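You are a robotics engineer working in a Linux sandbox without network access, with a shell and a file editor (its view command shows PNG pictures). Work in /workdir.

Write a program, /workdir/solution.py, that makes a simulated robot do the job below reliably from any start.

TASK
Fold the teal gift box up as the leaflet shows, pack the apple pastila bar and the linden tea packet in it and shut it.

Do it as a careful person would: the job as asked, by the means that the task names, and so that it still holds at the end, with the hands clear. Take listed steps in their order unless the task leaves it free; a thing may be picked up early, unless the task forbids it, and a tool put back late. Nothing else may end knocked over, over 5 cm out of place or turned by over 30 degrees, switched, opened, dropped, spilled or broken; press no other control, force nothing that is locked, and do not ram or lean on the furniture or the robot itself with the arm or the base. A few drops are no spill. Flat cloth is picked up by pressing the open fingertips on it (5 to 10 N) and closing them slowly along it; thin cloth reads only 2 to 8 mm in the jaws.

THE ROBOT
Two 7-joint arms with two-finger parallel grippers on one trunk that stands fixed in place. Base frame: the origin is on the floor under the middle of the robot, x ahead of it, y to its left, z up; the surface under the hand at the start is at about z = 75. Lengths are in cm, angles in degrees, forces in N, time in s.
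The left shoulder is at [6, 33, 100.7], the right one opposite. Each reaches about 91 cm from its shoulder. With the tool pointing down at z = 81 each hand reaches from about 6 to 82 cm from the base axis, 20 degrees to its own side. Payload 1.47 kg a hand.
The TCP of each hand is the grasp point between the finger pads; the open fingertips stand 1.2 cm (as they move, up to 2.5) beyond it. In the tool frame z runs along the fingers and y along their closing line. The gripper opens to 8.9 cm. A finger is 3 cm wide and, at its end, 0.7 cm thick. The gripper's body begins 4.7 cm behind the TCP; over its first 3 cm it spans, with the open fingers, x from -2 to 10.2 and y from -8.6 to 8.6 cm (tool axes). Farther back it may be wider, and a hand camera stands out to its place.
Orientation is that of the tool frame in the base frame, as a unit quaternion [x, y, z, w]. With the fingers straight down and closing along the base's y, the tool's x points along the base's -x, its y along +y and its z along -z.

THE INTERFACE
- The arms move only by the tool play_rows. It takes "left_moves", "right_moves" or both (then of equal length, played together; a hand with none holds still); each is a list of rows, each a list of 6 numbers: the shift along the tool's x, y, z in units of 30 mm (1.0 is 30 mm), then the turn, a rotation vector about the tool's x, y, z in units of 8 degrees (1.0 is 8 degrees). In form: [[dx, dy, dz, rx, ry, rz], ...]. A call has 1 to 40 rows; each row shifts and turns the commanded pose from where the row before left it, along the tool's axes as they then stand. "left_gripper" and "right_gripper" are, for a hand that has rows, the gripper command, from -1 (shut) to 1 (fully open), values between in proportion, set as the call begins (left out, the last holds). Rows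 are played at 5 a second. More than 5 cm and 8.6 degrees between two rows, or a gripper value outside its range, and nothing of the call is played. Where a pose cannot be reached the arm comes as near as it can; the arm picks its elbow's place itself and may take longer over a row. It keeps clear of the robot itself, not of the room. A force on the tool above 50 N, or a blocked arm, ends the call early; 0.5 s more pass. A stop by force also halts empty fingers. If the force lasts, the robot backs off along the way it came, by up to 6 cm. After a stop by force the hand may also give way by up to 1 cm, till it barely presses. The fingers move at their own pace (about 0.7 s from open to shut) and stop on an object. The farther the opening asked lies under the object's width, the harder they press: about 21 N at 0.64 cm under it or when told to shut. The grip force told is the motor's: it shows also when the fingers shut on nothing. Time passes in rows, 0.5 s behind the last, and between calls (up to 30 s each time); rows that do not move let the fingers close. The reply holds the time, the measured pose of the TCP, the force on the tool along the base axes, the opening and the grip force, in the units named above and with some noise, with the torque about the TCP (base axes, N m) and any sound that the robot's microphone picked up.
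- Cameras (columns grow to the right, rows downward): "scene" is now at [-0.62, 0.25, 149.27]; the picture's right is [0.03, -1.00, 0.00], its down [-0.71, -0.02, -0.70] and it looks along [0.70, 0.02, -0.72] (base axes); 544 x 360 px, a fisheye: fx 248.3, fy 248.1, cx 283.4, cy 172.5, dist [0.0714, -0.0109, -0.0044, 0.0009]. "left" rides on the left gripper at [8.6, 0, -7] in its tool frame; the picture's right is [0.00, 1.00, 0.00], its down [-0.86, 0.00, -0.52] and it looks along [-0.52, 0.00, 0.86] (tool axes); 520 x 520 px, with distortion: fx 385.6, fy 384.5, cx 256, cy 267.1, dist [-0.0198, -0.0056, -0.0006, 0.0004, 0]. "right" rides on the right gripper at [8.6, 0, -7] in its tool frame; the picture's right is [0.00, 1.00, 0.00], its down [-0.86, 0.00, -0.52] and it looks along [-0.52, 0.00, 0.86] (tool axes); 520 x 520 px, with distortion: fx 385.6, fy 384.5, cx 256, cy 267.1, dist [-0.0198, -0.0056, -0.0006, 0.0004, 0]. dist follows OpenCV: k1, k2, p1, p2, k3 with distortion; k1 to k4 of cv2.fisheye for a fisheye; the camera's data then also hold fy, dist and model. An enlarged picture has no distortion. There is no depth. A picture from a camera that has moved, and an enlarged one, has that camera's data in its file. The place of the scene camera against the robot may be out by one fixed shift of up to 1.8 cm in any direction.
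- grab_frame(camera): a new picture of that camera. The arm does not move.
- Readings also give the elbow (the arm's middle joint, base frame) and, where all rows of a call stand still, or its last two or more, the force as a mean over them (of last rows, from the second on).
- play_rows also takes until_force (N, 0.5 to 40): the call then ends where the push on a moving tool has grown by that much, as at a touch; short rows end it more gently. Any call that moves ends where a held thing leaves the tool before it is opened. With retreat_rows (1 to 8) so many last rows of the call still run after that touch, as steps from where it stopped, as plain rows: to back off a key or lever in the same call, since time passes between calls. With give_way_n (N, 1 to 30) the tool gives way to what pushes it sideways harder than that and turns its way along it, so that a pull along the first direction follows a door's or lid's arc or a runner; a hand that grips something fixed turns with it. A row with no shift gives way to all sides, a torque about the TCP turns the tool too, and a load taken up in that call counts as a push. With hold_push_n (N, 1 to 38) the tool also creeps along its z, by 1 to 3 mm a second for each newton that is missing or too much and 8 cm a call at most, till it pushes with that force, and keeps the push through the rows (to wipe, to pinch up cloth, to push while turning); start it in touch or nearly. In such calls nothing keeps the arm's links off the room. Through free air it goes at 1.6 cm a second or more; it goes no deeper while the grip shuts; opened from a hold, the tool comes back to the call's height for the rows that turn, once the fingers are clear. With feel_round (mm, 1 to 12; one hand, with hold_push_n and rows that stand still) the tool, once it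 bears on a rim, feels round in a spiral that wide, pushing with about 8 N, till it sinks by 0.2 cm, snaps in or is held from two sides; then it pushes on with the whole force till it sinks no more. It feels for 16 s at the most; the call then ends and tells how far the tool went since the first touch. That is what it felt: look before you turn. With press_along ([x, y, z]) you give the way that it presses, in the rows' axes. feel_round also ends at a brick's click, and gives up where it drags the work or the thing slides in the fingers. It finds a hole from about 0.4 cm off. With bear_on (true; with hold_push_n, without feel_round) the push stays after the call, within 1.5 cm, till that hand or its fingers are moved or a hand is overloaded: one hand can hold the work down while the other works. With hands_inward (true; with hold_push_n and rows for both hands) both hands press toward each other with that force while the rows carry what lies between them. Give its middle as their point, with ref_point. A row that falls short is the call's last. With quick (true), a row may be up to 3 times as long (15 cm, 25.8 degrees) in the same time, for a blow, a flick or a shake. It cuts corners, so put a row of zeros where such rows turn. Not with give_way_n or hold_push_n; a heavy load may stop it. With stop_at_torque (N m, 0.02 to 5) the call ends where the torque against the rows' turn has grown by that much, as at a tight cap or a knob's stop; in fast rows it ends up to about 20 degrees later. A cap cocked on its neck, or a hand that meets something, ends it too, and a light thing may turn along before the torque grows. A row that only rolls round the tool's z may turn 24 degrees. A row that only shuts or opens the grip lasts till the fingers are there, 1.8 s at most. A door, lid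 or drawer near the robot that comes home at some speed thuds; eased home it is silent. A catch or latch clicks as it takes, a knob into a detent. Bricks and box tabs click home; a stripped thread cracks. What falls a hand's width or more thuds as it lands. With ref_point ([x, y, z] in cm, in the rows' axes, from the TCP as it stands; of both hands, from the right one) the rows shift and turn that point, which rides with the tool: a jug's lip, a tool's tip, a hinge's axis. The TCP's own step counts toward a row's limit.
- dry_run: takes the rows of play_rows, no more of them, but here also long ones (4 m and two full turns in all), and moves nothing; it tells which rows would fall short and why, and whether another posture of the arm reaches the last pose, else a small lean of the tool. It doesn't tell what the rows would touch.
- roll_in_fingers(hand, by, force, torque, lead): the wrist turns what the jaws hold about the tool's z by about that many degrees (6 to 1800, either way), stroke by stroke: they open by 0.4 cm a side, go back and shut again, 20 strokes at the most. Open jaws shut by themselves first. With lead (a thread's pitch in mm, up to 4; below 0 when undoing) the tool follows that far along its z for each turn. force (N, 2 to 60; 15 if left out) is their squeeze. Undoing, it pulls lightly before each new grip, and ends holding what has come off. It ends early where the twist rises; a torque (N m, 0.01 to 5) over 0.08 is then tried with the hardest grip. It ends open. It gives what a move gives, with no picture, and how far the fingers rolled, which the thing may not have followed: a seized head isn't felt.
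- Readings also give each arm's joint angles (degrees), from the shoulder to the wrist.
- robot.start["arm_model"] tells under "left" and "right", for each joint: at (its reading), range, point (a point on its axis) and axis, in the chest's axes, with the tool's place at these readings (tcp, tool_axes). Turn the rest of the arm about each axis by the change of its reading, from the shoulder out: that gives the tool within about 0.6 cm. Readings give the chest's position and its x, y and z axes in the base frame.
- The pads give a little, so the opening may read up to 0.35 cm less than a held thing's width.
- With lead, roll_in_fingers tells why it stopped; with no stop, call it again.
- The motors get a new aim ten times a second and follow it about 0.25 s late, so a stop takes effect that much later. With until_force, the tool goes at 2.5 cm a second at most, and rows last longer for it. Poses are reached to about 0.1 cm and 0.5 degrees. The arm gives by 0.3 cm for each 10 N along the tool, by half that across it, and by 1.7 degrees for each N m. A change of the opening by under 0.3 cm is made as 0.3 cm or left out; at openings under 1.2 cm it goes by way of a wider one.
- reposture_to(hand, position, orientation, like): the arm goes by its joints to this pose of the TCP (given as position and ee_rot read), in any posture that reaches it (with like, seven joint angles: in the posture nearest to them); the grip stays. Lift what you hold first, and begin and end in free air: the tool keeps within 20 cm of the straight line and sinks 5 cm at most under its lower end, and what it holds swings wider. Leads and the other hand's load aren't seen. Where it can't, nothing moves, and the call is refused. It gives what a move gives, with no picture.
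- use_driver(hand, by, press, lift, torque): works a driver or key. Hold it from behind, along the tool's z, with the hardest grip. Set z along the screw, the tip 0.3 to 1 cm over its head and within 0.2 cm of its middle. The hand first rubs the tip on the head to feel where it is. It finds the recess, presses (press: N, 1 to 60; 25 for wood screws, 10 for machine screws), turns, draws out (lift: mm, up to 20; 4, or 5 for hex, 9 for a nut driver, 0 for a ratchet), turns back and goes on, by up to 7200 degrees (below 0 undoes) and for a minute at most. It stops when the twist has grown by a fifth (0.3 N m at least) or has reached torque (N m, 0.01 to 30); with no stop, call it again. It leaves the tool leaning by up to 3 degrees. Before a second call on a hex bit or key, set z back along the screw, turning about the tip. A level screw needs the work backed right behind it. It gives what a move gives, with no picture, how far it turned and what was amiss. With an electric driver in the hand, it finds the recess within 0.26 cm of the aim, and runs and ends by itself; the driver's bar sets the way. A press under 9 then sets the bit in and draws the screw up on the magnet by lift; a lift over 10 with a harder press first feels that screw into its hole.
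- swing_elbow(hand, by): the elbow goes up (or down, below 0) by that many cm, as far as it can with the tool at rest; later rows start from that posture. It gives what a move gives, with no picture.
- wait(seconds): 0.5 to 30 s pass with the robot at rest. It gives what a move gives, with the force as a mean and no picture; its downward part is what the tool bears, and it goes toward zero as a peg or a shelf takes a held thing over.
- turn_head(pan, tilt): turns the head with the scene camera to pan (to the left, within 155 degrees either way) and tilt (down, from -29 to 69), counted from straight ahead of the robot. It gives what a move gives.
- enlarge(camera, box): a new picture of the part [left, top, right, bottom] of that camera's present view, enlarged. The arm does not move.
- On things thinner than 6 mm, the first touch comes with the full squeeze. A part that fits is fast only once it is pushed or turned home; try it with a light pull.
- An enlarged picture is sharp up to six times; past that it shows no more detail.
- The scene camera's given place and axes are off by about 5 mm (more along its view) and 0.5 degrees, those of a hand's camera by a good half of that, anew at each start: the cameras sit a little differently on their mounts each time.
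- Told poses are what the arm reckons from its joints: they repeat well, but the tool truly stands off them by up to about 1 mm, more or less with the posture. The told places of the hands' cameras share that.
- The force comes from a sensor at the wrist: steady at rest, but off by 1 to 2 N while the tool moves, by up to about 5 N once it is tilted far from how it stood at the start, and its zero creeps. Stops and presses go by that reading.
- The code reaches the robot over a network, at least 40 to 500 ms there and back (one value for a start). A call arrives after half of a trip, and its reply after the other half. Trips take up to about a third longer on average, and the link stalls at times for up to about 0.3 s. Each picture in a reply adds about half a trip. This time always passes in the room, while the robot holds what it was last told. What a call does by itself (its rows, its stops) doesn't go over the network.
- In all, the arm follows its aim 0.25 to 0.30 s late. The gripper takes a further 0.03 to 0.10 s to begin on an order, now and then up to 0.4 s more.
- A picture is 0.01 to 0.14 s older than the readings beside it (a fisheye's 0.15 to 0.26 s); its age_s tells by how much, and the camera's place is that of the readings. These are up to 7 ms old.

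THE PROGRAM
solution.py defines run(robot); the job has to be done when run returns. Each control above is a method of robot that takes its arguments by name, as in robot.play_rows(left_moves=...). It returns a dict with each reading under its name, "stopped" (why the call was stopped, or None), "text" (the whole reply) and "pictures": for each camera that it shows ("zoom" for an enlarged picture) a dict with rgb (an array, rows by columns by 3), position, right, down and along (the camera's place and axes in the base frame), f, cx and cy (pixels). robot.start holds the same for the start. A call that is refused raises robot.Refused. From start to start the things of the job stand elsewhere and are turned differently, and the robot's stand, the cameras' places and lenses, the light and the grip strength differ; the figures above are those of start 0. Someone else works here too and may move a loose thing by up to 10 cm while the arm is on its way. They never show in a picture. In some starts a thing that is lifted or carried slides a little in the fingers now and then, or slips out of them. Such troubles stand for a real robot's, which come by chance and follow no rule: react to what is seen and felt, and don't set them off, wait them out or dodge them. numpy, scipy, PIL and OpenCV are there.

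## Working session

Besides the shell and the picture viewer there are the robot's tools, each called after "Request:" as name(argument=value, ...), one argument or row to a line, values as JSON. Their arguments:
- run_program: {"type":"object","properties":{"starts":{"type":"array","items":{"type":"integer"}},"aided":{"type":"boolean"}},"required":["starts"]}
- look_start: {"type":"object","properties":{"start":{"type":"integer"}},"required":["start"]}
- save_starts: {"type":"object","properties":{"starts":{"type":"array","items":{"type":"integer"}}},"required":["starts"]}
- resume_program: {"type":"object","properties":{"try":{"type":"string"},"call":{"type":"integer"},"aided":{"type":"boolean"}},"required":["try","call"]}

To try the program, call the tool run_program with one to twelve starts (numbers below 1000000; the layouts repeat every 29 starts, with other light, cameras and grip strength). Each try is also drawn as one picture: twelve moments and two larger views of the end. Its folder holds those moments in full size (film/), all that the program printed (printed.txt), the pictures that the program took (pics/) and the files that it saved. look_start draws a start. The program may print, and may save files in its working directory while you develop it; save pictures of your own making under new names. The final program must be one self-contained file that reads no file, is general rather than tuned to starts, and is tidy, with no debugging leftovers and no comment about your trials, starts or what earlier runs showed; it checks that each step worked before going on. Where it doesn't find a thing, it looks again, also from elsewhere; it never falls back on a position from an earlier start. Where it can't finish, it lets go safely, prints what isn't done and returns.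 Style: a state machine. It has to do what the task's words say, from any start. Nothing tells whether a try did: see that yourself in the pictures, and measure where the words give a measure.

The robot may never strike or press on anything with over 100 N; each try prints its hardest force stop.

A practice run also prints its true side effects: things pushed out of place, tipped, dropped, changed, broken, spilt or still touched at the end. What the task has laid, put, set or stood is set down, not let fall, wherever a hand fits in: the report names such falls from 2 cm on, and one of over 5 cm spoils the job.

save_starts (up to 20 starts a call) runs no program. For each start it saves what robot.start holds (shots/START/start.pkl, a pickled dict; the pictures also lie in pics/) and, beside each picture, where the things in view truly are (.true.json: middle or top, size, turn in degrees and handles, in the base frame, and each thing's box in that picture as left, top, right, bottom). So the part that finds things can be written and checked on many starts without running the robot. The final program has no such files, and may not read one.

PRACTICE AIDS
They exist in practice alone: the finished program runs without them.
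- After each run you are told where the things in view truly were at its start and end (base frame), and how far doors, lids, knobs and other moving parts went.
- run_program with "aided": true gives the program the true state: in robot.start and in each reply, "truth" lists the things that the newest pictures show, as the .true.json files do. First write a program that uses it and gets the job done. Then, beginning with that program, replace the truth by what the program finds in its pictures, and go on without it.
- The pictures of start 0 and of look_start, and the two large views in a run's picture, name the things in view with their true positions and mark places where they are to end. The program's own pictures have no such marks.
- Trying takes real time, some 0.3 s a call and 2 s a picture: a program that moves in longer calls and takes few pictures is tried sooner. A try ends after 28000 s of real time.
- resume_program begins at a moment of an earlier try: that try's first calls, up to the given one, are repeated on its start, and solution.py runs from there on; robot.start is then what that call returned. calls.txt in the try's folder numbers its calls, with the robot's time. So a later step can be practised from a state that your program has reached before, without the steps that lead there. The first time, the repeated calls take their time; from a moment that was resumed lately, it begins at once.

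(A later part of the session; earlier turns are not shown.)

```bash
cd /workdir; cat src/h_job.py
```

```text
# ---------------------------------------------------------------- the job

State = namedtuple("State", "doing tries resume unsure shapes", defaults=[()])
ANY_ANGLE = range(0, 101, 5)
FRONT_LOOSE = {"front": ANY_ANGLE}
BACK_LOOSE = {"front": range(60, 101, 5), "back": ANY_ANGLE, "lid": range(-45, 6, 5)}
WALLS_LOOSE = {"front": range(70, 96, 5), "back": range(60, 96, 3)}
LID_LOOSE = {"lid": range(-45, 96, 5), "tuck": ANY_ANGLE, ("wing", 1): 103, ("wing", -1): 103}
WINGS_LOOSE = {**LID_LOOSE, ("wing", 1): ANY_ANGLE, ("wing", -1): ANY_ANGLE}

SIDE_SHAPES = [{("outer", s): outer, ("top", s): top, ("inner", s): inner} for s in HAND for outer, top, inner in
               ((0, 0, 0), (48, 4, 4), (48, 28, 8), (52, 40, 18), (52, 57, 36), (52, 57, 60), (90, 80, 100))]

# For each state: what it does, how often it is tried, the state to go on from after trouble in it,
# the folds that such trouble leaves at unknown angles, and shapes that it may leave several folds in.
STATES = {
    "survey": State("finding the box", 4, "survey", {}),
    "make_room": State("making room round the box", 8, "make_room", {}),
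    "raise_front": State("raising the front wall", 5, "raise_front", FRONT_LOOSE),
    "crease_front": State("creasing the front wall", 4, "raise_front", FRONT_LOOSE),
    "raise_back": State("raising the back wall", 4, "raise_back", BACK_LOOSE),
    "crease_back": State("creasing the back wall", 4, "raise_back", BACK_LOOSE),
    "fold_ears": State("folding the ears in", 5, "fold_ears", WALLS_LOOSE),
    "lock_sides": State("rolling the side walls over into their slots", 6, "lock_sides", WALLS_LOOSE, SIDE_SHAPES),
    "pack": State("packing the tea and the bar", 10, "pack", {}),
    "crease_wings": State("creasing the lid's wings", 5, "open_lid", WINGS_LOOSE),
    "shut_lid": State("shutting the lid", 4, "open_lid", LID_LOOSE),
    "open_lid": State("shutting the lid", 5, "open_lid", LID_LOOSE),
    "press_lid": State("pressing the lid home", 4, "open_lid", LID_LOOSE),
}


class Job(Workbench):
    """The state machine. Each state does one step, checks it, and gives the state that follows."""

    def __init__(self, robot):
        super().__init__(robot)
        self.tea = Packet("linden tea packet", "yellow", (8.5, 5.2, 1.8))
        self.bar = Packet("apple pastila bar", "red", (11.0, 4.0, 1.8))
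        self.table_edge = None
        self.side = 1  # the lid first swings to the robot's left (1) or right (-1)
        self.walls_up, self.eared, self.locked, self.packed = False, [], [], []
        self.broken_off, self.failures = None, Counter()

    def run(self, state="survey"):
        while state:
            try:
                state = self.enter(state)
            except self.troubles as trouble:
                state = self.break_off(state, trouble)

    def enter(self, state):
        return getattr(self, state)()

    def break_off(self, state, trouble):
        """Lets go after trouble, and gives up a step that has been tried too often."""
        if state != "recover":
            self.broken_off = state
        step = STATES[self.broken_off]
        print(f"Trouble in {step.doing}: {trouble}.")
        self.let_go()
        self.failures[self.broken_off] += 1
        if self.failures[self.broken_off] < step.tries:
            return "survey" if self.broken_off == "survey" else "recover"
        undone = list(dict.fromkeys(other.doing for other in STATES.values()))
        print("Not done: " + ", ".join(undone[undone.index(step.doing):]) + ".")
        return None

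    def recover(self):
        """Looks at the box afresh, and sees that no packet has come into the way."""
        step = STATES[self.broken_off]
        self.box["floor"] = 0
        state, share, _ = self.eyes.estimate(self.box, step.unsure, shapes=step.shapes)
        if share > SURELY_SEEN:
            self.eyes.box = state
        else:
            self.eyes.find_box(step.unsure, step.shapes)
        if len(self.locked) < 2:
            self.clear_packets()
        return step.resume

    @property
    def carrier(self):
        """The hand that takes the box by its front wall."""
        return HAND[-self.side]

    @property
    def helper(self):
        return HAND[self.side]

    def way_aside(self):
        """Back from the leaflet, then round till the lid points to the helper's side."""
        x = max(44, self.table_edge + 9.5)
        return (x, self.box["y"], self.box["yaw"]), (x, -8 * self.side, 90 - 90 * self.side)

    def last_stop(self):
        """Between the arms, with the lid toward the robot."""
        return max(50, self.table_edge + 8), 0, 90

    def stands_at(self, stop):
        return apart(self.box, dict(zip(("x", "y", "yaw"), stop))) < 4

    # -------- getting ready

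    def survey(self):
        self.arms.travel({hand: parked(hand, self.box) for hand in SIDE}, FULL_WIDTH)
        self.eyes.find_box({})
        self.eyes.calibrate(LEFT if self.box["y"] > 0 else RIGHT)
        self.table_edge = self.eyes.find_table_edge()
        return "make_room"

    def make_room(self):
        self.clear_packets()
        return "raise_front"

    def clear_packets(self):
        """Moves each packet that the box or a hand would sweep over to a free place."""
        if not self.walls_up:
            self.side = 1 if cos_sin(self.box["yaw"])[0] > 0 else -1
        for packet in (self.tea, self.bar):
            self.eyes.seek_packet(packet)
            plan, top = self.eyes.map_table()
            room = self.clearance(plan, packet)
            if room[tuple(plan.cells(packet.place)[::-1])] < 1:
                self.move_packet(packet, self.free_place(plan, top, room > 3, packet))

    def clearance(self, plan, packet):
        """For each cell of a plan, the gap between a packet there and all that has yet to be swept over."""
        unswept = np.ones(plan.points.shape[:2], np.uint8)
        first = [self.box, *([] if self.walls_up else glide(self.box, *self.way_aside()))]
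        second = glide(first[-1], self.last_stop())
        for state in first:
            for outline in outlines(state):
                cv2.fillConvexPoly(unswept, plan.cells(outline), 0)
        for state in second:
            cv2.circle(unswept, plan.cells(box_frame(state)[0]).tolist(), 23, 0, -1)
        for state, lane in ((first[-1], 41 * EY), (second[-1], 35 * EX), (second[-1], -35 * EX)):
            origin, axes = box_frame(state)
            cv2.line(unswept, plan.cells(origin).tolist(), plan.cells(origin + axes @ lane).tolist(), 0, 7)
        return cv2.distanceTransform(unswept, cv2.DIST_L2, 5) - packet.radius

    def free_place(self, plan, top, aside, packet):
        """The nearest place for a packet that is aside, on bare table and within easy reach."""
        cv2.circle(top, plan.cells(packet.place).tolist(), int(packet.radius) + 3, 1, -1)
        bare = cv2.distanceTransform(top, cv2.DIST_L2, 5) > packet.radius + 2
        shoulder = self.arms.chains[LEFT if packet.place[1] > 0 else RIGHT].points[0]
        free = aside & bare & (np.abs(np.linalg.norm((plan.points - shoulder)[..., :2], axis=2) - 50) < 15)
        if not free.any():
            raise Failed(f"there is no free place for the {packet.name}")
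        return min(plan.points[free], key=lambda point: np.linalg.norm(point - packet.place))

    def move_packet(self, packet, goal):
        hand = self.pick(packet)
        self.arms.play({hand: [shifted(self.arms.aim[hand], goal - packet.place)]}, step=2.5, still=1, carrying=True)
        self.check_packet(hand)
        self.lower(hand, 0)
        self.leave_packet(hand)
        packet.place = goal
        self.park(hand)

    # -------- the front and back walls

    def raise_front(self):
        """One hand holds the floor down; the other lifts the front wall by its edge and grips it."""
        side, hand = self.side, self.carrier
        x, camera = -2.5 * side, side * EX
        self.look()
        if cos_sin(self.box["yaw"])[1] > -0.3:
            spot, facing, leans = (x, 0.5, 1.3), camera, [(0, 45), (-30 * side, 45)]
        else:
            spot, facing, leans = (-6 * side, 1.5, 1.3), EY, [(-30 * side, 14), (-40 * side, 0), (-50 * side, 0)]
        lean = self.reachable(self.helper, leans, lambda lean: posed(spot, leaning(lean, facing)))
        hold = posed(spot, leaning(lean, facing))
        self.travel(self.helper, shifted(hold, 6 * UP), 0)
        self.look()
        self.hold_down(self.helper, hold, 35)
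        self.look()

        lean = self.reachable(hand, (0, 15, 30, 40), lambda lean: by_front_edge(x, lean, camera))
        by_edge = partial(by_front_edge, x, lean, camera)
        for _ in range(3):
            if self.box["front"] < 16:
                self.lift_edge(hand, by_edge)
                self.look({"front": range(0, 46, 3)})
        angle = self.box["front"]
        if angle < 16:
            raise Failed("the front wall's edge does not come up")

        self.travel(hand, by_edge(angle, -2, gap=1), 3.5)
        self.move(hand, by_edge(angle, 1.3, gap=0.8), step=1.5)
        self.move(hand, *[by_edge(a, np.interp(a, (20, 60), (1.3, 0.9))) for a in np.linspace(angle, 88, 10)], step=0.5)
        grip = on_front_wall(x, 90, -side * lean, camera)
        self.move(hand, shifted(grip, 1.4 * EY), step=0.5, still=1)
        self.move(hand, grip, width=0, step=0.3, still=4)
        self.check_grip(hand, THINNEST, 0.8, "front wall")
        self.withdraw(self.helper, 10)
        self.park(self.helper)
        self.arms.shift(hand, 0.04 * self.force(hand)[2] * UP)
        self.look({"front": 90})
        return "crease_front"

    def lift_edge(self, hand, by_edge):
        """Presses a pad against the front wall's edge, drags that up by friction, and lets it go."""
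        push, width = 20, 6
        self.travel(hand, by_edge(drop=-4, gap=0.8, width=width), width)
        self.move(hand, by_edge(drop=-0.2, gap=0.8, width=width), step=2, still=2)
        self.feel(hand, -UP, 4, 0.2, "the table")
        stages = np.linspace(self.box["front"], 46, 4)
        for start, end in zip(stages, stages[1:]):
            self.feel(hand, EY, push, 0.4, "the edge of the front wall")
            arc = [FRONT_HEIGHT * (ray(-EY, a) - ray(-EY, start)) for a in np.linspace(start, end, 11)[1:]]
            self.move(hand, *[shifted(self.aim(hand), step) for step in arc], still=2)
            if -self.force(hand)[1] < 3:
                break
            push *= 0.8
        self.move(hand, shifted(self.aim(hand), -1.5 * EY), by_edge(drop=-4.6, gap=1, width=width), step=1, still=1)

    def crease_front(self):
        """Draws the blank aside and folds its front wall far over, so that it springs back to nearly upright."""
        hand = self.carrier
        self.carry_box(hand, *self.way_aside())
        self.look({"front": 90})
        self.roll(hand, FRONT_HINGE, EX, -64)
        self.arms.wait(10)
        self.roll(hand, FRONT_HINGE, EX, 72)
        self.release(hand, 4, 6)
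        self.look({"front": 80, ("front ear", 1): -8, ("front ear", -1): -8})
        if self.box["front"] < 68:
            raise Failed("the front wall does not stay up")
        return "raise_back"

    def raise_back(self):
        """Tips the blank to get a finger under its far end, and swings that up."""
        hand, holder, camera = self.helper, self.carrier, self.side * EX
        rest, lying = self.box["front"], self.box["back"] < 30

        def scoop(y, z):
            return by_pad((0, y, z), EY, 52, camera, 6)

        def swing(radius, angle):
            return scoop(*(BACK_HINGE + radius * ray(EY, angle))[1:])

        self.take_front_wall(holder, 0, 0, camera, 90)
        if not self.stands_at(self.way_aside()[-1]):
            self.carry_box(holder, *self.way_aside())
            self.look()
        self.travel(hand, scoop(34, 5), 6)
        angle = self.tip_blank(holder, rest - 38) if self.box["back"] < 10 else 90
        if lying:
            self.move(hand, scoop(32, 1), scoop(25, 1), step=1.5)
        self.roll(holder, FRONT_HINGE, EX, angle - rest, still=2)
        self.box.update(floor=0, front=rest)
        self.release(holder, 4, 5)
        hold = posed((0, -1.7, 1.4), leaning((0, -16), -EY))
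        self.travel(holder, backed(shifted(hold, EY), 9), 2.5)
        self.reach(holder, "front wall", shifted(hold, EY))
        self.hold_down(holder, hold, 22)
        if lying:
            self.move(hand, *sweep(swing, (19.3, 0), (19.3, 96), (19.3, 45)), swing(28, 40), step=2)
            self.box["back"] = 40
        self.eyes.doubts = {"back": 2, "lid": 2}
        self.look({"back": range(0, 91, 4), "front": rest, "lid": self.box["lid"]})
        if self.box["back"] < 25:
            raise Failed("the back wall did not come up")
        return "crease_back"

    def tip_blank(self, hand, angle):
        """Turns the front wall outward till its crease has lifted the blank's far end; tells the wall's angle."""
        turned_to = 90
        for _ in range(5):
            self.roll(hand, FRONT_HINGE, EX, turned_to - angle, still=2)
            self.box["floor"] = 6
            self.look({"floor": range(15), "front": angle + 8}, 4)
            if 3.5 < self.box["floor"] < 7.5:
                return angle
            turned_to, angle = angle, angle + self.box["floor"] - 5.5
        raise Failed("the blank does not tip")

    def crease_back(self):
        """Pushes the back wall far over with shut fingers, while the other hand holds the floor."""
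        hand, holder, rest = self.helper, self.carrier, self.box["back"] + self.box["lid"] * 0.7
        push = partial(behind_back_wall, camera=self.side * EX)
        self.arms.grip([hand], 0)
        self.move(hand, push(28, rest - 6, 65), push(20, rest - 6, 65), step=2)
        self.move(hand, *sweep(push, (20, rest - 6, 65), (20, 82, 60), (4.8, 84, 50), (4.8, 128, 47)), step=1.5)
        self.move(hand, *sweep(push, (4.8, 128, 47), (4.8, 155, 45)), step=0.15)
        self.arms.wait(10)
        self.move(hand, *sweep(push, (4.8, 155, 45), (4.8, 70, 48)), step=1.5)
        self.move(hand, push(15, 15, 55), push(22, 22, 45))
        self.park(hand)
        self.withdraw(holder, 12)
        self.box.update(back=78, lid=-25)
        self.look({"back": range(40, 91, 4), "lid": range(-45, 1, 5), "front": self.box["front"],
                   ("back ear", 1): -8, ("back ear", -1): -8})
        if self.box["back"] < 65:
            raise Failed("the back wall does not stay up")
        self.walls_up = True
        return "fold_ears"

    def centre_box(self):
        """Brings the box to its last stop, unless it stands there."""
        if self.stands_at(self.last_stop()):
            return
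        hand, front = self.carrier, self.box["front"]
        self.take_front_wall(hand, 0, 0, self.side * EX, height=5.4 if self.packed else 3.9)
        self.carry_box(hand, self.last_stop())
        self.release(hand, 4, 8)
        self.park(hand)
        loose = {} if self.locked else {"front": front, "back": self.box["back"]}
        self.look({**loose, "lid": self.box["lid"]}, 5)

    # -------- the ears and the side walls

    def hold_by_front(self, side, angle=None):
        """The hand of one side holds the box by that end of its front wall."""
        self.take_front_wall(HAND[side], 4.5 * side, 18 * side, side * EX, angle)

    def fold_ears(self):
        """One hand holds the box; the other pushes the two ears of its own side in."""
        side = -self.side if self.eared else self.side
        hand, holder = HAND[side], HAND[-side]
        ears = {-1: ("front ear", side), 1: ("back ear", side)}
        self.centre_box()
        rest = self.box["front"]
        self.hold_by_front(-side, 88)
        self.arms.shift(holder, -0.6 * UP)
        for end in ears:
            push = [by_ear(side, end, *spot) for spot in
                    ((3.2, -1, 48), (2.2, 1, 48), (0.4, 3, 44), (-1.8, 3.6, 30), (-3, 3.1, 27))]
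            self.travel(hand, by_ear(side, end, 9, -3, 48, 8), 0)
            self.move(hand, by_ear(side, end, 8, -3, 48), by_ear(side, end, 3.5, -3, 48), step=2)
            self.move(hand, *push, step=1)
            self.arms.wait(3)
            self.move(hand, by_ear(side, end, -1.8, 3.6, 27), by_ear(side, end, 0.5, 3.2, 40),
                      by_ear(side, end, 4, 3, 48), by_ear(side, end, 7, 3, 48, 6), step=1.5)
        self.arms.shift(hand, 5 * UP)
        self.release(holder, 3, 8)
        view = self.look({"front": rest, "back": self.box["back"], **dict.fromkeys(ears.values(), 89)})
        if any(agreement(view, {**self.box, ears[-1]: angle}, [ears[-1]]) > 0.6 for angle in range(-15, 46, 10)):
            raise Failed("an ear still sticks out")
        self.eared.append(side)
        return "fold_ears" if len(self.eared) < 2 else "lock_sides"

    def lock_sides(self):
        """One hand holds the box; the other folds the double wall of its own side and locks it."""
        side = self.side if self.locked else -self.side
        self.centre_box()
        self.travel(HAND[side], posed((20 * side, 0, 12), leaning((20 * side, 0), -EY)))
        if self.locked:
            self.hold_by_front(-side)
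        else:
            self.take_card(HAND[-side], posed((-8.5 * side, 0.3, 2.9), leaning((0, 0), -EY)), 3, "ears")
            self.look({"front": self.box["front"]})
        self.bend_side(side)
        self.roll_side_in(side)
        self.click_side(side)
        self.locked.append(side)
        self.arms.clicks, self.eyes.doubts = 0, {}
        self.box.update({("outer", side): 89, ("top", side): 93, ("inner", side): 87})
        if len(self.locked) == 2:
            self.park(LEFT, RIGHT)
        self.box.update(front=89, back=89)
        self.look({"lid": self.box["lid"]}, 2)
        return "lock_sides" if len(self.locked) < 2 else "pack"

    def bend_side(self, side):
        """Tips the box to get a finger under a side wall, swings that up and bends its top over."""
        hand, holder, out = HAND[side], HAND[-side], side * EX

        def scoop(point):
            return by_pad(point, out, 52, -EY, SCOOP_WIDTH)

        self.roll(holder, -SIDE_X * out, -side * EY, 8, still=2)
        self.travel(hand, scoop(25 * out + 4 * UP), SCOOP_WIDTH)
        self.move(hand, scoop(25 * out + UP), scoop(19.3 * out + UP), step=1.5)
        self.roll(holder, -SIDE_X * out, -side * EY, -8)
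        self.move(hand, *[scoop(SIDE_X * out + HALF_CARD * UP + 10.5 * ray(out, a)) for a in np.linspace(5, 90, 14)],
                  step=1.5)
        self.move(hand, *[scoop(8.5 * out + 6.95 * UP + 4.2 * ray(out, a)) for a in np.linspace(90, 165, 11)], step=1)
        self.move(hand, *[scoop(x * out + z * UP) for x, z in ((7, 10), (12, 10.5), (21, 10))], step=2)

    def roll_side_in(self, side):
        """Rolls a side wall over its ears with the jaws astride it, squeezes it and drags its tabs down.

        The hand leans outward while it sinks, or friction on the card would fold the inner finger at its knuckle.
        """
        hand, out = HAND[side], side * EX

        def astride(x, z, lean, width=3.5):
            axes = leaning(lean * out, -EY)
            return posed(x * out + z * UP, axes, pad_tip(axes, out, width))

        self.move(hand, astride(21, 5, 52), width=3.5, still=2)
        self.move(hand, astride(17, 4.6, 52), astride(12, 5.3, 52), step=1.5)
        self.move(hand, astride(10, 5.6, 52), astride(9.2, 5.6, 45), astride(9.1, 5.5, 30), astride(9.1, 4.5, 28),
                  step=0.4, turn=3, still=2)
        if not self.locked:
            self.square_walls(HAND[-side])
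        self.move(hand, astride(9.1, 3.1, 26), astride(9.1, 2.2, 10), astride(9.05, 1, 0), step=0.4, turn=3, still=2)
        self.check_grip(hand, 3, 4, "side wall")
        self.release(HAND[-side], 3, 8)
        for width in (2.4, 1.5, 0):
            self.move(hand, astride(9.05, 1, 0, max(width, 1)), width=width, step=0.3, still=4)
        self.check_grip(hand, 0.7, 1.3, "folded side wall")
        self.arms.press(hand, 30)
        self.arms.shift(hand, 0.03 * (self.force(hand)[2] - 10) * UP)
        self.release(hand, 3, 7)

    def square_walls(self, hand):
        """Drags the clamped ears down, which draws the front and back walls upright."""
        for _ in range(8):
            self.arms.shift(hand, -min(0.9, self.where(hand)[2] - 0.7) * UP)
            if self.where(hand)[2] < 1 or self.force(hand)[2] > 38:
                break
        self.arms.shift(hand, 0.05 * (self.force(hand)[2] - 8) * UP)

    def click_side(self, side):
        """Presses on top of a side wall, till both its tabs have clicked into their slots."""
        hand = HAND[side]
        for y in (0, 2.8, -2.8):
            pose = posed((8.3 * side, y, 7), leaning((0, 0), -EY))
            self.move(hand, shifted(pose, UP), width=0, still=3)
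            self.move(hand, pose)
            self.arms.press(hand, 36, 12)
            self.withdraw(hand, 4)
            if self.arms.clicks >= 2:
                return
        raise Failed("the side wall's tabs did not click in")

    # -------- packing

    def pack(self):
        """Lays the tea across the floor, or the bar along the box on top of it.

        A packet that has fallen into the box is laid afresh; if that fails, it may stay where it lies well.
        """
        packet = self.bar if self.packed else self.tea
        level = 2 * HALF_CARD + sum(other.size[2] for other in self.packed)
        self.look()
        self.centre_box()
        self.eyes.seek_packet(packet)
        if not (packet.fell_in and self.lies_in_box(packet)):
            if np.all(np.abs(self.in_box(packet.place)[:2]) < (SIDE_X, WALL_Y)):
                packet.place, packet.fell_in = packet.place + level * UP, True
            self.lay_in_box(self.pick(packet), packet, level)
        self.packed.append(packet)
        return "pack" if len(self.packed) < 2 else "crease_wings"

    def lies_in_box(self, packet):
        """Whether a packet lies in the box and leaves room for the lid's flaps."""
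        x, y, _ = self.in_box(packet.corners(*packet.place, packet.yaw)).T
        return np.abs(x).max() < 6.25 and -4.9 < y.min() and y.max() < 5.9

    def lay_in_box(self, hand, packet, level):
        side = SIDE[hand]
        axes = leaning((0, 0), -EY if packet is self.tea else side * EX)
        middle = np.array([0, 0.2, 0])

        def holding(point):
            return posed(point, axes, fingertip(packet.size[1]))

        if abs(self.where(hand)[0]) > 16:
            self.travel(hand, holding((20 * side, 0, 2.5)), carrying=True)
            self.look()
        self.move(hand, shifted(self.aim(hand), (OVER_WALLS - self.where(hand)[2]) * UP), carrying=True)
        self.travel(hand, holding(middle + OVER_WALLS * UP), still=2, carrying=True)
        self.check_packet(hand)
        self.move(hand, holding(middle + OVER_WALLS * UP - self.slide_in_fingers(hand) * axes[:, 0]), carrying=True)
        if packet is self.bar:
            error = self.eyes.off_middle(packet, self.look(), OVER_WALLS - 0.55) or 0
            self.move(hand, shifted(self.aim(hand), -error * EX), carrying=True)
        if not self.lower(hand, level):
            raise Failed(f"the {packet.name} did not go down into the box")
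        still_held = self.holds_packet(hand)
        self.leave_packet(hand)
        packet.place = self.in_base((middle + level * UP, axes))[0]
        seen = self.eyes.find_packet(packet, self.eyes.from_hand(hand), packet.place, 14)
        self.park(hand)
        error = self.eyes.off_middle(packet, self.look(), level)
        if error is not None:
            packet.place += (error - self.in_box(packet.place)[0]) * box_frame(self.box)[1][:, 0]
        if not (self.lies_in_box(packet) if seen else still_held):
            raise Failed(f"the {packet.name} does not lie well in the box")

    def slide_in_fingers(self, hand):
        """How far the middle of a packet lies from the fingers that hold it, toward the hand's camera."""
        packet, (position, axes) = self.held[hand], self.arms.pose(hand)
        centre = position + axes @ fingertip(packet.size[1]) - 0.55 * UP
        found = match_packet(self.eyes.from_hand(hand), self.box, packet, centre, 10)
        return 0 if found is None else (found[:2] - centre[:2]) @ axes[:2, 0]

    # -------- the lid

    @property
    def lid(self):
        """The lid's angle, counted from level and wide open."""
        return self.box["back"] + self.box["lid"]

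    def lid_grip(self, lid):
        return on_lid_corner(lid) if self.box["tuck"] < 20 else on_tuck_end(lid, self.box["tuck"])

    def crease_wings(self):
        """The hands take turns to hold the lid and to crease a wing; the left one then holds the lid up."""
        self.look({"lid": self.box["lid"]})
        self.centre_box()
        self.take_card(LEFT, self.lid_grip(self.lid), 4, "lid")
        lid = self.lid
        self.crease_wing(-1, lid)
        self.release(LEFT, 4, 8)
        self.crease_wing(1, lid)
        self.unpinch(-1, lid)
        self.move(LEFT, *sweep(partial(wing_pinch, 1), (lid, 4.8, 0.45, 0.6), (112, 4.8, 0.45, 0.6)), still=2)
        self.look({"lid": 109 - self.box["back"]}, 2)
        return "shut_lid"

    def crease_wing(self, side, lid):
        """Grips a wing and bends it up, then pushes it over and pinches it flat on the lid."""
        hand, fold = HAND[side], self.box["wing", side]
        grip, pinch = partial(wing_grip, side, lid), partial(wing_pinch, side, lid)
        if fold < 50:
            self.take_card(hand, grip(fold), 5, "lid's wing")
            self.move(hand, *sweep(grip, fold, 100), still=2)
            self.move(hand, *sweep(grip, 100, 58), still=1)
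            self.release(hand, 3, 7)
        self.travel(hand, shifted(pinch(17), 6 * ray(EY, lid)), PINCH_WIDTH)
        self.move(hand, pinch(14, 2.5), step=2)
        self.move(hand, pinch(10, 2.5), pinch(7.5), pinch(4.8), step=0.7, still=1)
        self.move(hand, pinch(4.8, 0.45, 0.6), width=0, step=0.7, still=3)
        self.check_grip(hand, 0.5, 1.2, "folded wing")
        self.box["wing", side] = 172

    def unpinch(self, side, lid):
        self.move(HAND[side], wing_pinch(side, lid, 5.2), width=PINCH_WIDTH, step=0.7, still=2)
        self.move(HAND[side], wing_pinch(side, lid, 20), step=1.5)
        self.box["wing", side] = 103

    def shut_lid(self):
        """Creases the tuck flap, and keeps it folded while the lid comes down."""
        lid = self.lid
        above = shifted(behind_tuck(lid, -35, 4), 5 * UP)
        self.move(RIGHT, wing_pinch(-1, lid, 20, width=0), width=0)
        self.travel(RIGHT, shifted(above, -14 * EX))
        self.move(RIGHT, above, behind_tuck(lid, -35, 4))
        self.move(RIGHT, *[behind_tuck(lid, a, 3.8) for a in np.linspace(-20, 120, 17)], step=1, still=2)
        self.move(RIGHT, *[behind_tuck(lid, a, 4.2) for a in np.linspace(120, 30, 9)], step=1.5)
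        self.move(RIGHT, backed(astride_tuck(lid, 122), 5), step=1.5)
        self.arms.grip([RIGHT], SADDLE_WIDTH)
        self.move(RIGHT, astride_tuck(lid, 110), step=0.6, still=2)

        self.unpinch(1, lid)
        self.travel(LEFT, shifted(backstop(3), 16 * EX + 3 * UP), 0)
        self.move(LEFT, backstop(3))
        self.move(LEFT, backstop(0), step=1)
        self.move(RIGHT, astride_tuck(lid, 122), step=0.6, still=2)
        self.move(RIGHT, *[astride_tuck(a, 122) for a in np.linspace(lid, 157, 13)], step=0.6, turn=4, still=1)
        self.move(RIGHT, *[astride_tuck(157 + 6 * t, 122, 35 * t) for t in np.linspace(0, 1, 6)], step=0.6, turn=6)
        self.move(RIGHT, *[astride_tuck(163 + 17 * t, 122, 35 + 30 * t) for t in np.linspace(0, 1, 6)],
                  step=0.5, turn=6, still=3)
        self.arms.shift(RIGHT, 4 * UP)
        self.move(LEFT, backstop(3), shifted(backstop(3), 16 * EX + 6 * UP))
        self.park(LEFT, RIGHT)
        self.box.update({("wing", 1): 95, ("wing", -1): 95, "tuck": 80, "lid": 85})
        self.look({"lid": range(40, 96, 5)})
        if self.lid < 160:
            raise Failed("the lid's flaps did not go into the box")
        return "press_lid"

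    def open_lid(self):
        """Bends a lid that is left half shut far back, so that it springs open for another try."""
        if not 90 < self.lid < 160:
            return "crease_wings" if self.lid <= 90 else "press_lid"
        self.take_card(LEFT, self.lid_grip(self.lid), 4, "lid")
        hold = posed((-8.4, -3.5, 7.2), leaning((-35, 0), -EY))
        self.travel(RIGHT, backed(hold, 9), 0)
        self.hold_down(RIGHT, hold, 18)
        self.move(LEFT, *sweep(self.lid_grip, self.lid, 30, 65), step=1.5, still=2)
        self.release(LEFT, 4, 8)
        self.withdraw(RIGHT, 10)
        self.park(LEFT, RIGHT)
        self.box["lid"] = 65 - self.box["back"]
        self.look({"lid": LID_LOOSE["lid"], "tuck": self.box["tuck"]})
        if self.lid > 90:
            raise Failed("the lid does not stay open")
        return "crease_wings"

    def press_lid(self):
        self.travel(RIGHT, posed((0, -3.5, 12), leaning((-10, 0), -EX)), 0)
        self.move(RIGHT, shifted(self.aim(RIGHT), -3 * UP), step=1, still=1)
        self.arms.press(RIGHT, 15, 15)
        self.withdraw(RIGHT, 8)
        self.park(RIGHT)
        self.box.update(tuck=90, lid=90)
        self.look({"lid": range(40, 96, 5)})
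        if self.lid < 172:
            raise Failed("the lid does not stay shut")
        print("The box is folded, packed and shut.")
        return None


def run(robot):
    Job(robot).run()
```

```bash
cd /workdir; cat src/a_base.py src/b_model.py src/d_arms.py
```

```text
"""Folds the teal gift box, packs the pastila bar and the tea packet, and shuts the lid.

Lengths are in cm, angles in degrees and forces in N. The box frame has its origin under
the middle of the box's floor, x along the box, y toward the lid and z up.
"""
import re
from collections import Counter, namedtuple
from contextlib import suppress
from functools import partial

import cv2
import numpy as np
from scipy.optimize import least_squares
from scipy.spatial.transform import Rotation

LEFT, RIGHT = "left", "right"
SIDE = {LEFT: 1, RIGHT: -1}
HAND = {1: LEFT, -1: RIGHT}
EX, EY, UP = np.eye(3)


class Failed(Exception):
    """A step did not have the effect that it should."""


# ---------------------------------------------------------------- geometry

def vec(v):
    return np.array([*v, 0.0][:3], float)


def unit(v):
    return np.asarray(v, float) / np.linalg.norm(v)


def cos_sin(angle):
    return np.cos(np.radians(angle)), np.sin(np.radians(angle))


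def wrap(angle, period=360):
    return (angle + period / 2) % period - period / 2


def spin(axis, angle):
    """The rotation matrix for a turn about a unit axis."""
    x, y, z = axis
    k = np.array([[0, -z, y], [z, 0, -x], [-y, x, 0]])
    c, s = cos_sin(angle)
    return np.eye(3) + s * k + (1 - c) * k @ k


def rotvec(matrix):
    return Rotation.from_matrix(matrix).as_rotvec(degrees=True)


def from_rotvec(v):
    angle = np.linalg.norm(v)
    return spin(v / angle, angle) if angle > 1e-9 else np.eye(3)


def ray(toward, angle):
    """The direction that rises by an angle from a level one."""
    c, s = cos_sin(angle)
    return c * toward + s * UP


def turned(pose, point, axis, angle):
    """A pose (position, axes) after a turn about an axis through a point."""
    q = spin(axis, angle)
    return point + q @ (pose[0] - point), q @ pose[1]


def shifted(pose, by):
    return pose[0] + by, pose[1]


def backed(pose, by):
    """A hand's pose, drawn back along its fingers."""
    return shifted(pose, -by * pose[1][:, 2])


def compose(frame, pose):
    return frame[0] + frame[1] @ pose[0], frame[1] @ pose[1]


def relative(frame, pose):
    return (pose[0] - frame[0]) @ frame[1], frame[1].T @ pose[1]


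# ---------------------------------------------------------------- the box

HALF_CARD = 0.15
WALL_Y, SIDE_X, LID_X, LID_LENGTH = 5.4, 8.83, 7.7, 10.44
FRONT_HEIGHT = 6.25


class Panel:
    """A convex piece of the flat blank, hinged to its parent along its first edge."""

    def __init__(self, parent, outline, creases=()):
        self.parent = parent
        self.corners = corners = np.array([(x, y, HALF_CARD) for x, y in outline])
        edges = np.roll(corners, -1, 0) - corners
        lengths = np.linalg.norm(edges, axis=1)
        normals = np.cross(edges, UP) / lengths[:, None]
        self.normals = normals * np.sign(normals[0] @ (corners[0] - corners.mean(0)))
        self.offsets = (self.normals * corners).sum(1)
        self.axis = np.cross(UP, self.normals[0])
        marks = [(i, t) for i, length in enumerate(lengths)
                 for n in [max(1, round(length / 0.6))] for t in (np.arange(n) + 0.5) / n]
        self.rim = np.array([corners[i] + t * edges[i] for i, t in marks])
        self.rim_normals = np.array([self.normals[i] for i, _ in marks])
        self.rim_is_cut = np.array([i not in (0, *creases) for i, _ in marks])


def make_panels():
    def across(points):
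        return [(-points[0][0], points[0][1]), *points, *[(-x, y) for x, y in points[:0:-1]]]

    panels = {
        "floor": Panel(None, across([(SIDE_X, -WALL_Y), (SIDE_X, WALL_Y)]), (1, 2, 3)),
        "front": Panel("floor", across([(8.5, -WALL_Y), (8.5, -WALL_Y - FRONT_HEIGHT)]), (1, 3)),
        "back": Panel("floor", across([(8.5, WALL_Y), (8.5, 11.71)]), (1, 2, 3)),
        "lid": Panel("back", across([(LID_X, 11.71), (LID_X, 22.15)]), (1, 2, 3)),
        "tuck": Panel("lid", across([(7.25, 22.15), (7.25, 25.9), (6.7, 27.05), (5.3, 27.8)])),
    }
    for s in (1, -1):
        def strip(x0, y0, x1, y1):
            return [(s * x0, -y0), (s * x0, y0), (s * x1, y1), (s * x1, -y1)]

        for wall, t in (("front", -1), ("back", 1)):
            ear = [(8.5, 11.45), (8.5, 5.7), (13.45, 5.7), (13.45, 9.9), (11.0, 11.32)]
            panels[wall + " ear", s] = Panel(wall, [(s * x, t * y) for x, y in ear])
        panels["outer", s] = Panel("floor", strip(SIDE_X, 5.55, 15.13, 5.55), (2,))
        panels["top", s] = Panel(("outer", s), strip(15.13, 5.1, 15.81, 5.1), (2,))
        panels["inner", s] = Panel(("top", s), strip(15.81, 5.1, 21.85, 4.87))
        wing = [(LID_X, 21.5), (LID_X, 11.85), (9.6, 12.45), (11.5, 14.1), (13.1, 16.45), (13.1, 19.6)]
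        panels["wing", s] = Panel("lid", [(s * x, y) for x, y in wing])
    return panels


PANELS = make_panels()


def box_frame(state):
    return np.array([state["x"], state["y"], state["z"]]), spin(UP, state["yaw"])


def apart(state, other):
    """About how far the ends of the floor lie apart in two states."""
    shift = np.hypot(state["x"] - other["x"], state["y"] - other["y"])
    return shift + SIDE_X * np.radians(abs(wrap(state["yaw"] - other["yaw"])))


def placements(state):
    """Where each panel lies in the base frame: a rotation and a shift from the flat blank.

    A state holds the box's x, y, z and yaw, and under each panel's name the angle of its fold.
    The floor's is the angle by which it is tipped about its front edge.
    """
    placed = {}
    for name, panel in PANELS.items():
        axes, shift = placed[panel.parent] if panel.parent else box_frame(state)[::-1]
        fold, hinge = spin(panel.axis, state[name]), panel.corners[0]
        placed[name] = axes @ fold, shift + axes @ (hinge - fold @ hinge)
    return placed


def outlines(state):
    return [PANELS[name].corners @ axes.T + shift for name, (axes, shift) in placements(state).items()]


class Packet:
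    """One of the things to pack, and where it was last seen."""

    def __init__(self, name, colour, size):
        self.name, self.colour, self.size = name, colour, np.array(size)
        self.radius = np.linalg.norm(size[:2]) / 2
        self.place, self.yaw, self.fell_in = None, 0.0, False

    def corners(self, x, y, z, yaw):
        cube = np.array([(i, j, k) for i in (-0.5, 0.5) for j in (-0.5, 0.5) for k in (0, 1)])
        return (cube * self.size) @ spin(UP, yaw).T + [x, y, z]


# ---------------------------------------------------------------- the arms

FULL_WIDTH = 8.9
HAND_CAMERA, HAND_SIGHT = np.array([8.6, 0, -7]), unit([-0.52, 0, 0.86])
UPRIGHT = [-15, -35, -10, 135, -5, 75, -20]  # joint angles with the elbow high over the shoulder
BALL = 1.42 * UP  # the middle of the rounded end that the shut fingers make, in the tool frame


def fingertip(width=0.0):
    """The point between the fingertips, in the tool frame."""
    return (np.sqrt(5.5 ** 2 - (width / 2 - 0.9) ** 2) - 3.0) * UP


def pad_tip(axes, toward, width):
    """The end of the pad of the finger that lies toward a direction, in the tool frame."""
    return fingertip(width) + np.sign(axes[:, 1] @ toward) * width / 2 * EY


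def pointing(along, camera):
    """Tool axes with the fingers along a direction and the camera on a given side."""
    z = unit(along)
    x = unit(camera - z * (camera @ z))
    return np.column_stack([x, np.cross(z, x), z])


def leaning(lean, camera):
    """Tool axes with the fingers down and the hand leaning toward x and y by a pair of angles."""
    return pointing(-np.tan(np.radians(vec(lean))) - UP, camera)


def posed(point, axes, local=fingertip()):
    """The pose that puts a point of the tool frame at a place."""
    return vec(point) - axes @ local, axes


class Chain:
    """The kinematics of one arm."""

    def __init__(self, start, hand):
        model = start["arm_model"][hand]
        chest, origin = np.array(start["chest axes"]).T, np.array(start["chest position"])
        self.at, self.range = np.array(model["at"]), np.array(model["range"])
        self.points = np.array(model["point"]) @ chest.T + origin
        self.axes = [unit(chest @ axis) for axis in model["axis"]]
        self.tool = chest @ model["tcp"] + origin, chest @ np.array(model["tool_axes"]).T

    def solve(self, pose, joints):
        """Joint angles near the given ones for a pose, and how far they miss it."""
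        for _ in range(60):
            link, pivots, axes = (np.zeros(3), np.eye(3)), [], []
            for point, axis, change in zip(self.points, self.axes, joints - self.at):
                pivots.append(link[0] + link[1] @ point)
                axes.append(link[1] @ axis)
                link = turned(link, pivots[-1], axes[-1], change)
            tool = compose(link, self.tool)
            error = np.r_[pose[0] - tool[0], 20 * np.radians(rotvec(pose[1] @ tool[1].T))]
            if np.abs(error).max() < 0.02:
                break
            slopes = np.r_[np.cross(axes, tool[0] - pivots).T, 20 * np.array(axes).T]
            step = np.degrees(slopes.T @ np.linalg.solve(slopes @ slopes.T + 2 * np.eye(6), error))
            joints = joints + step * min(1, 15 / np.abs(step).max())
            joints[:6] = np.clip(joints[:6], self.range[:6, 0] + 3, self.range[:6, 1] - 3)
        return joints, np.abs(error).max()


class Arms:
    """Moves the hands through poses of the base frame and keeps the latest readings."""

    def __init__(self, robot):
        self.robot, self.reading, self.clicks = robot, robot.start, 0
        self.chains = {hand: Chain(robot.start, hand) for hand in SIDE}
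        self.aim = {hand: self.pose(hand) for hand in SIDE}

    def call(self, control, **arguments):
        reply = getattr(self.robot, control)(**arguments)
        if "left_position" in reply:
            self.reading = reply
        self.clicks += str(reply.get("heard")).count("click")
        return reply

    def pose(self, hand):
        axes = Rotation.from_quat(self.reading[hand + "_ee_rot"]).as_matrix()
        return np.array(self.reading[hand + "_position"], float), axes

    def force(self, hand):
        return np.array(self.reading.get(hand + "_mean force", self.reading[hand + "_ft_force"]))

    def width(self, hand):
        return self.reading[hand + "_gripper_width"]

    def joints(self, hand):
        return np.array(self.reading[hand + "_joint angles"], float)

    def reaches(self, hand, pose):
        """Whether the arm gets to a pose with a little to spare."""
        outward = unit(pose[0] - self.chains[hand].points[0])
        return self.chains[hand].solve(shifted(pose, 1.5 * outward), self.joints(hand))[1] < 0.05

    def subdivide(self, ways, step, turn):
        """Cuts the hands' ways into equally many poses that lie at most a row apart."""
        last, poses = {hand: self.aim[hand] for hand in ways}, {hand: [] for hand in ways}
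        for i in range(max(map(len, ways.values()))):
            goals = {hand: way[min(i, len(way) - 1)] for hand, way in ways.items()}
            legs = {hand: (goal[0] - last[hand][0], rotvec(last[hand][1].T @ goal[1]))
                    for hand, goal in goals.items()}
            count = int(max(max(np.linalg.norm(shift) / step, np.linalg.norm(twist) / turn)
                            for shift, twist in legs.values()) - 1e-6) + 1
            for hand, (shift, twist) in legs.items():
                poses[hand] += [(last[hand][0] + t * shift, last[hand][1] @ from_rotvec(t * twist))
                                for t in np.arange(1, count + 1) / count]
            last = goals
        return poses

    def play(self, ways, width=None, step=3.0, turn=7.0, still=0, carrying=False, **options):
        """Takes each hand through its poses. Tells whether an expected touch ended the move.

        Card that slides off shut fingers stops a move as a lost load does; unless carrying, the move goes on.
        """
        poses = self.subdivide(ways, step, turn)
        poses = {hand: way + way[-1:] * still for hand, way in poses.items()}
        while any(poses.values()):
            for hand, way in poses.items():
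                steps = map(relative, [self.aim[hand], *way], way[:40])
                options[hand + "_moves"] = [[*map(float, np.r_[p / 3, rotvec(r) / 8])] for p, r in steps]
                if width is not None:
                    options[hand + "_gripper"] = min(1.0, 2 * width / FULL_WIDTH - 1)
            reply = self.call("play_rows", **options)
            short = "out of reach" in reply["text"]
            for hand, way in poses.items():
                goal = way[:40][-1]
                lost = reply["stopped"] or short or "hold_push_n" in options
                self.aim[hand] = self.pose(hand) if lost else goal
                if short and np.linalg.norm(self.pose(hand)[0] - goal[0]) > 2:
                    raise Failed(f"the {hand} hand fell short of its aim")
            if not reply["stopped"]:
                poses = {hand: way[40:] for hand, way in poses.items()}
            elif "until_force" in options and "as was asked" in reply["text"]:
                return True
            elif "left the tool" not in reply["text"]:
                raise Failed(f"the move was stopped: {reply['stopped']}")
            elif carrying:
                raise Failed("the load slipped out of the fingers")
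            elif "hold_push_n" in options:
                break
            else:
                row = int(re.search(r"stopped in row (\d+)", reply["text"]).group(1))
                rest = {hand: way[min(row, len(way) - 1):] for hand, way in poses.items()}
                poses = self.subdivide(rest, step, turn)
        return False

    def route(self, hand, goal):
        """A straight way to a pose, rolling the way round that the wrist's last joint allows."""
        start = self.aim[hand]
        bend = np.cross(start[1][:, 2], goal[1][:, 2])
        angle = np.degrees(np.arctan2(np.linalg.norm(bend), start[1][:, 2] @ goal[1][:, 2]))
        swing = bend / (np.linalg.norm(bend) + 1e-12) * angle
        short = rotvec((from_rotvec(swing) @ start[1]).T @ goal[1])[2]
        ways = []
        for roll in (short, short - np.copysign(360, short)):
            count = int(max(np.hypot(roll, angle) / 7.5, np.linalg.norm(goal[0] - start[0]) / 4)) + 1
            way = [(start[0] + t * (goal[0] - start[0]), from_rotvec(t * swing) @ start[1] @ spin(UP, t * roll))
                   for t in np.arange(1, count + 1) / count]
            joints, excess = self.joints(hand), 0
            for pose in way[2::3] + way[-1:]:
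                joints = self.chains[hand].solve(pose, joints)[0]
                excess = max(excess, abs(joints[6]) - 168)
            if excess <= 0:
                return way
            ways.append((excess, way))
        return min(ways, key=lambda way: way[0])[1]

    def travel(self, goals, width=None, **options):
        self.play({hand: self.route(hand, goal) for hand, goal in goals.items()}, width, 4.5, 8.2, **options)

    def raise_elbow(self, hand):
        with suppress(self.robot.Refused):
            self.call("swing_elbow", hand=hand, by=30)

    def straighten(self, hand):
        """Brings an arm in free air back to its upright posture, in which it has the most room."""
        if abs(self.joints(hand)[0] - UPRIGHT[0]) > 25:
            self.raise_elbow(hand)
        if abs(self.joints(hand)[0]) > 90:
            with suppress(self.robot.Refused):
                self.call("reposture_to", hand=hand, position=self.reading[hand + "_position"],
                          orientation=self.reading[hand + "_ee_rot"], like=UPRIGHT)
            self.aim[hand] = self.pose(hand)

    def shift(self, hand, by):
        """Shifts a hand, whatever it was aimed at, and takes where it ends as its aim."""
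        self.play({hand: [shifted(self.aim[hand], by)]}, step=2.5, still=1)
        self.aim[hand] = self.pose(hand)

    def grip(self, hands, width):
        self.play({hand: [self.aim[hand]] for hand in hands}, width, still=3)

    def press(self, hand, force, rows=6, **options):
        """Pushes straight down on what lies just under the fingers."""
        down = [*map(float, -self.aim[hand][1][2])]
        self.play({hand: [self.aim[hand]]}, still=rows, hold_push_n=force, press_along=down, **options)

    def wait(self, seconds):
        self.call("wait", seconds=seconds)
```

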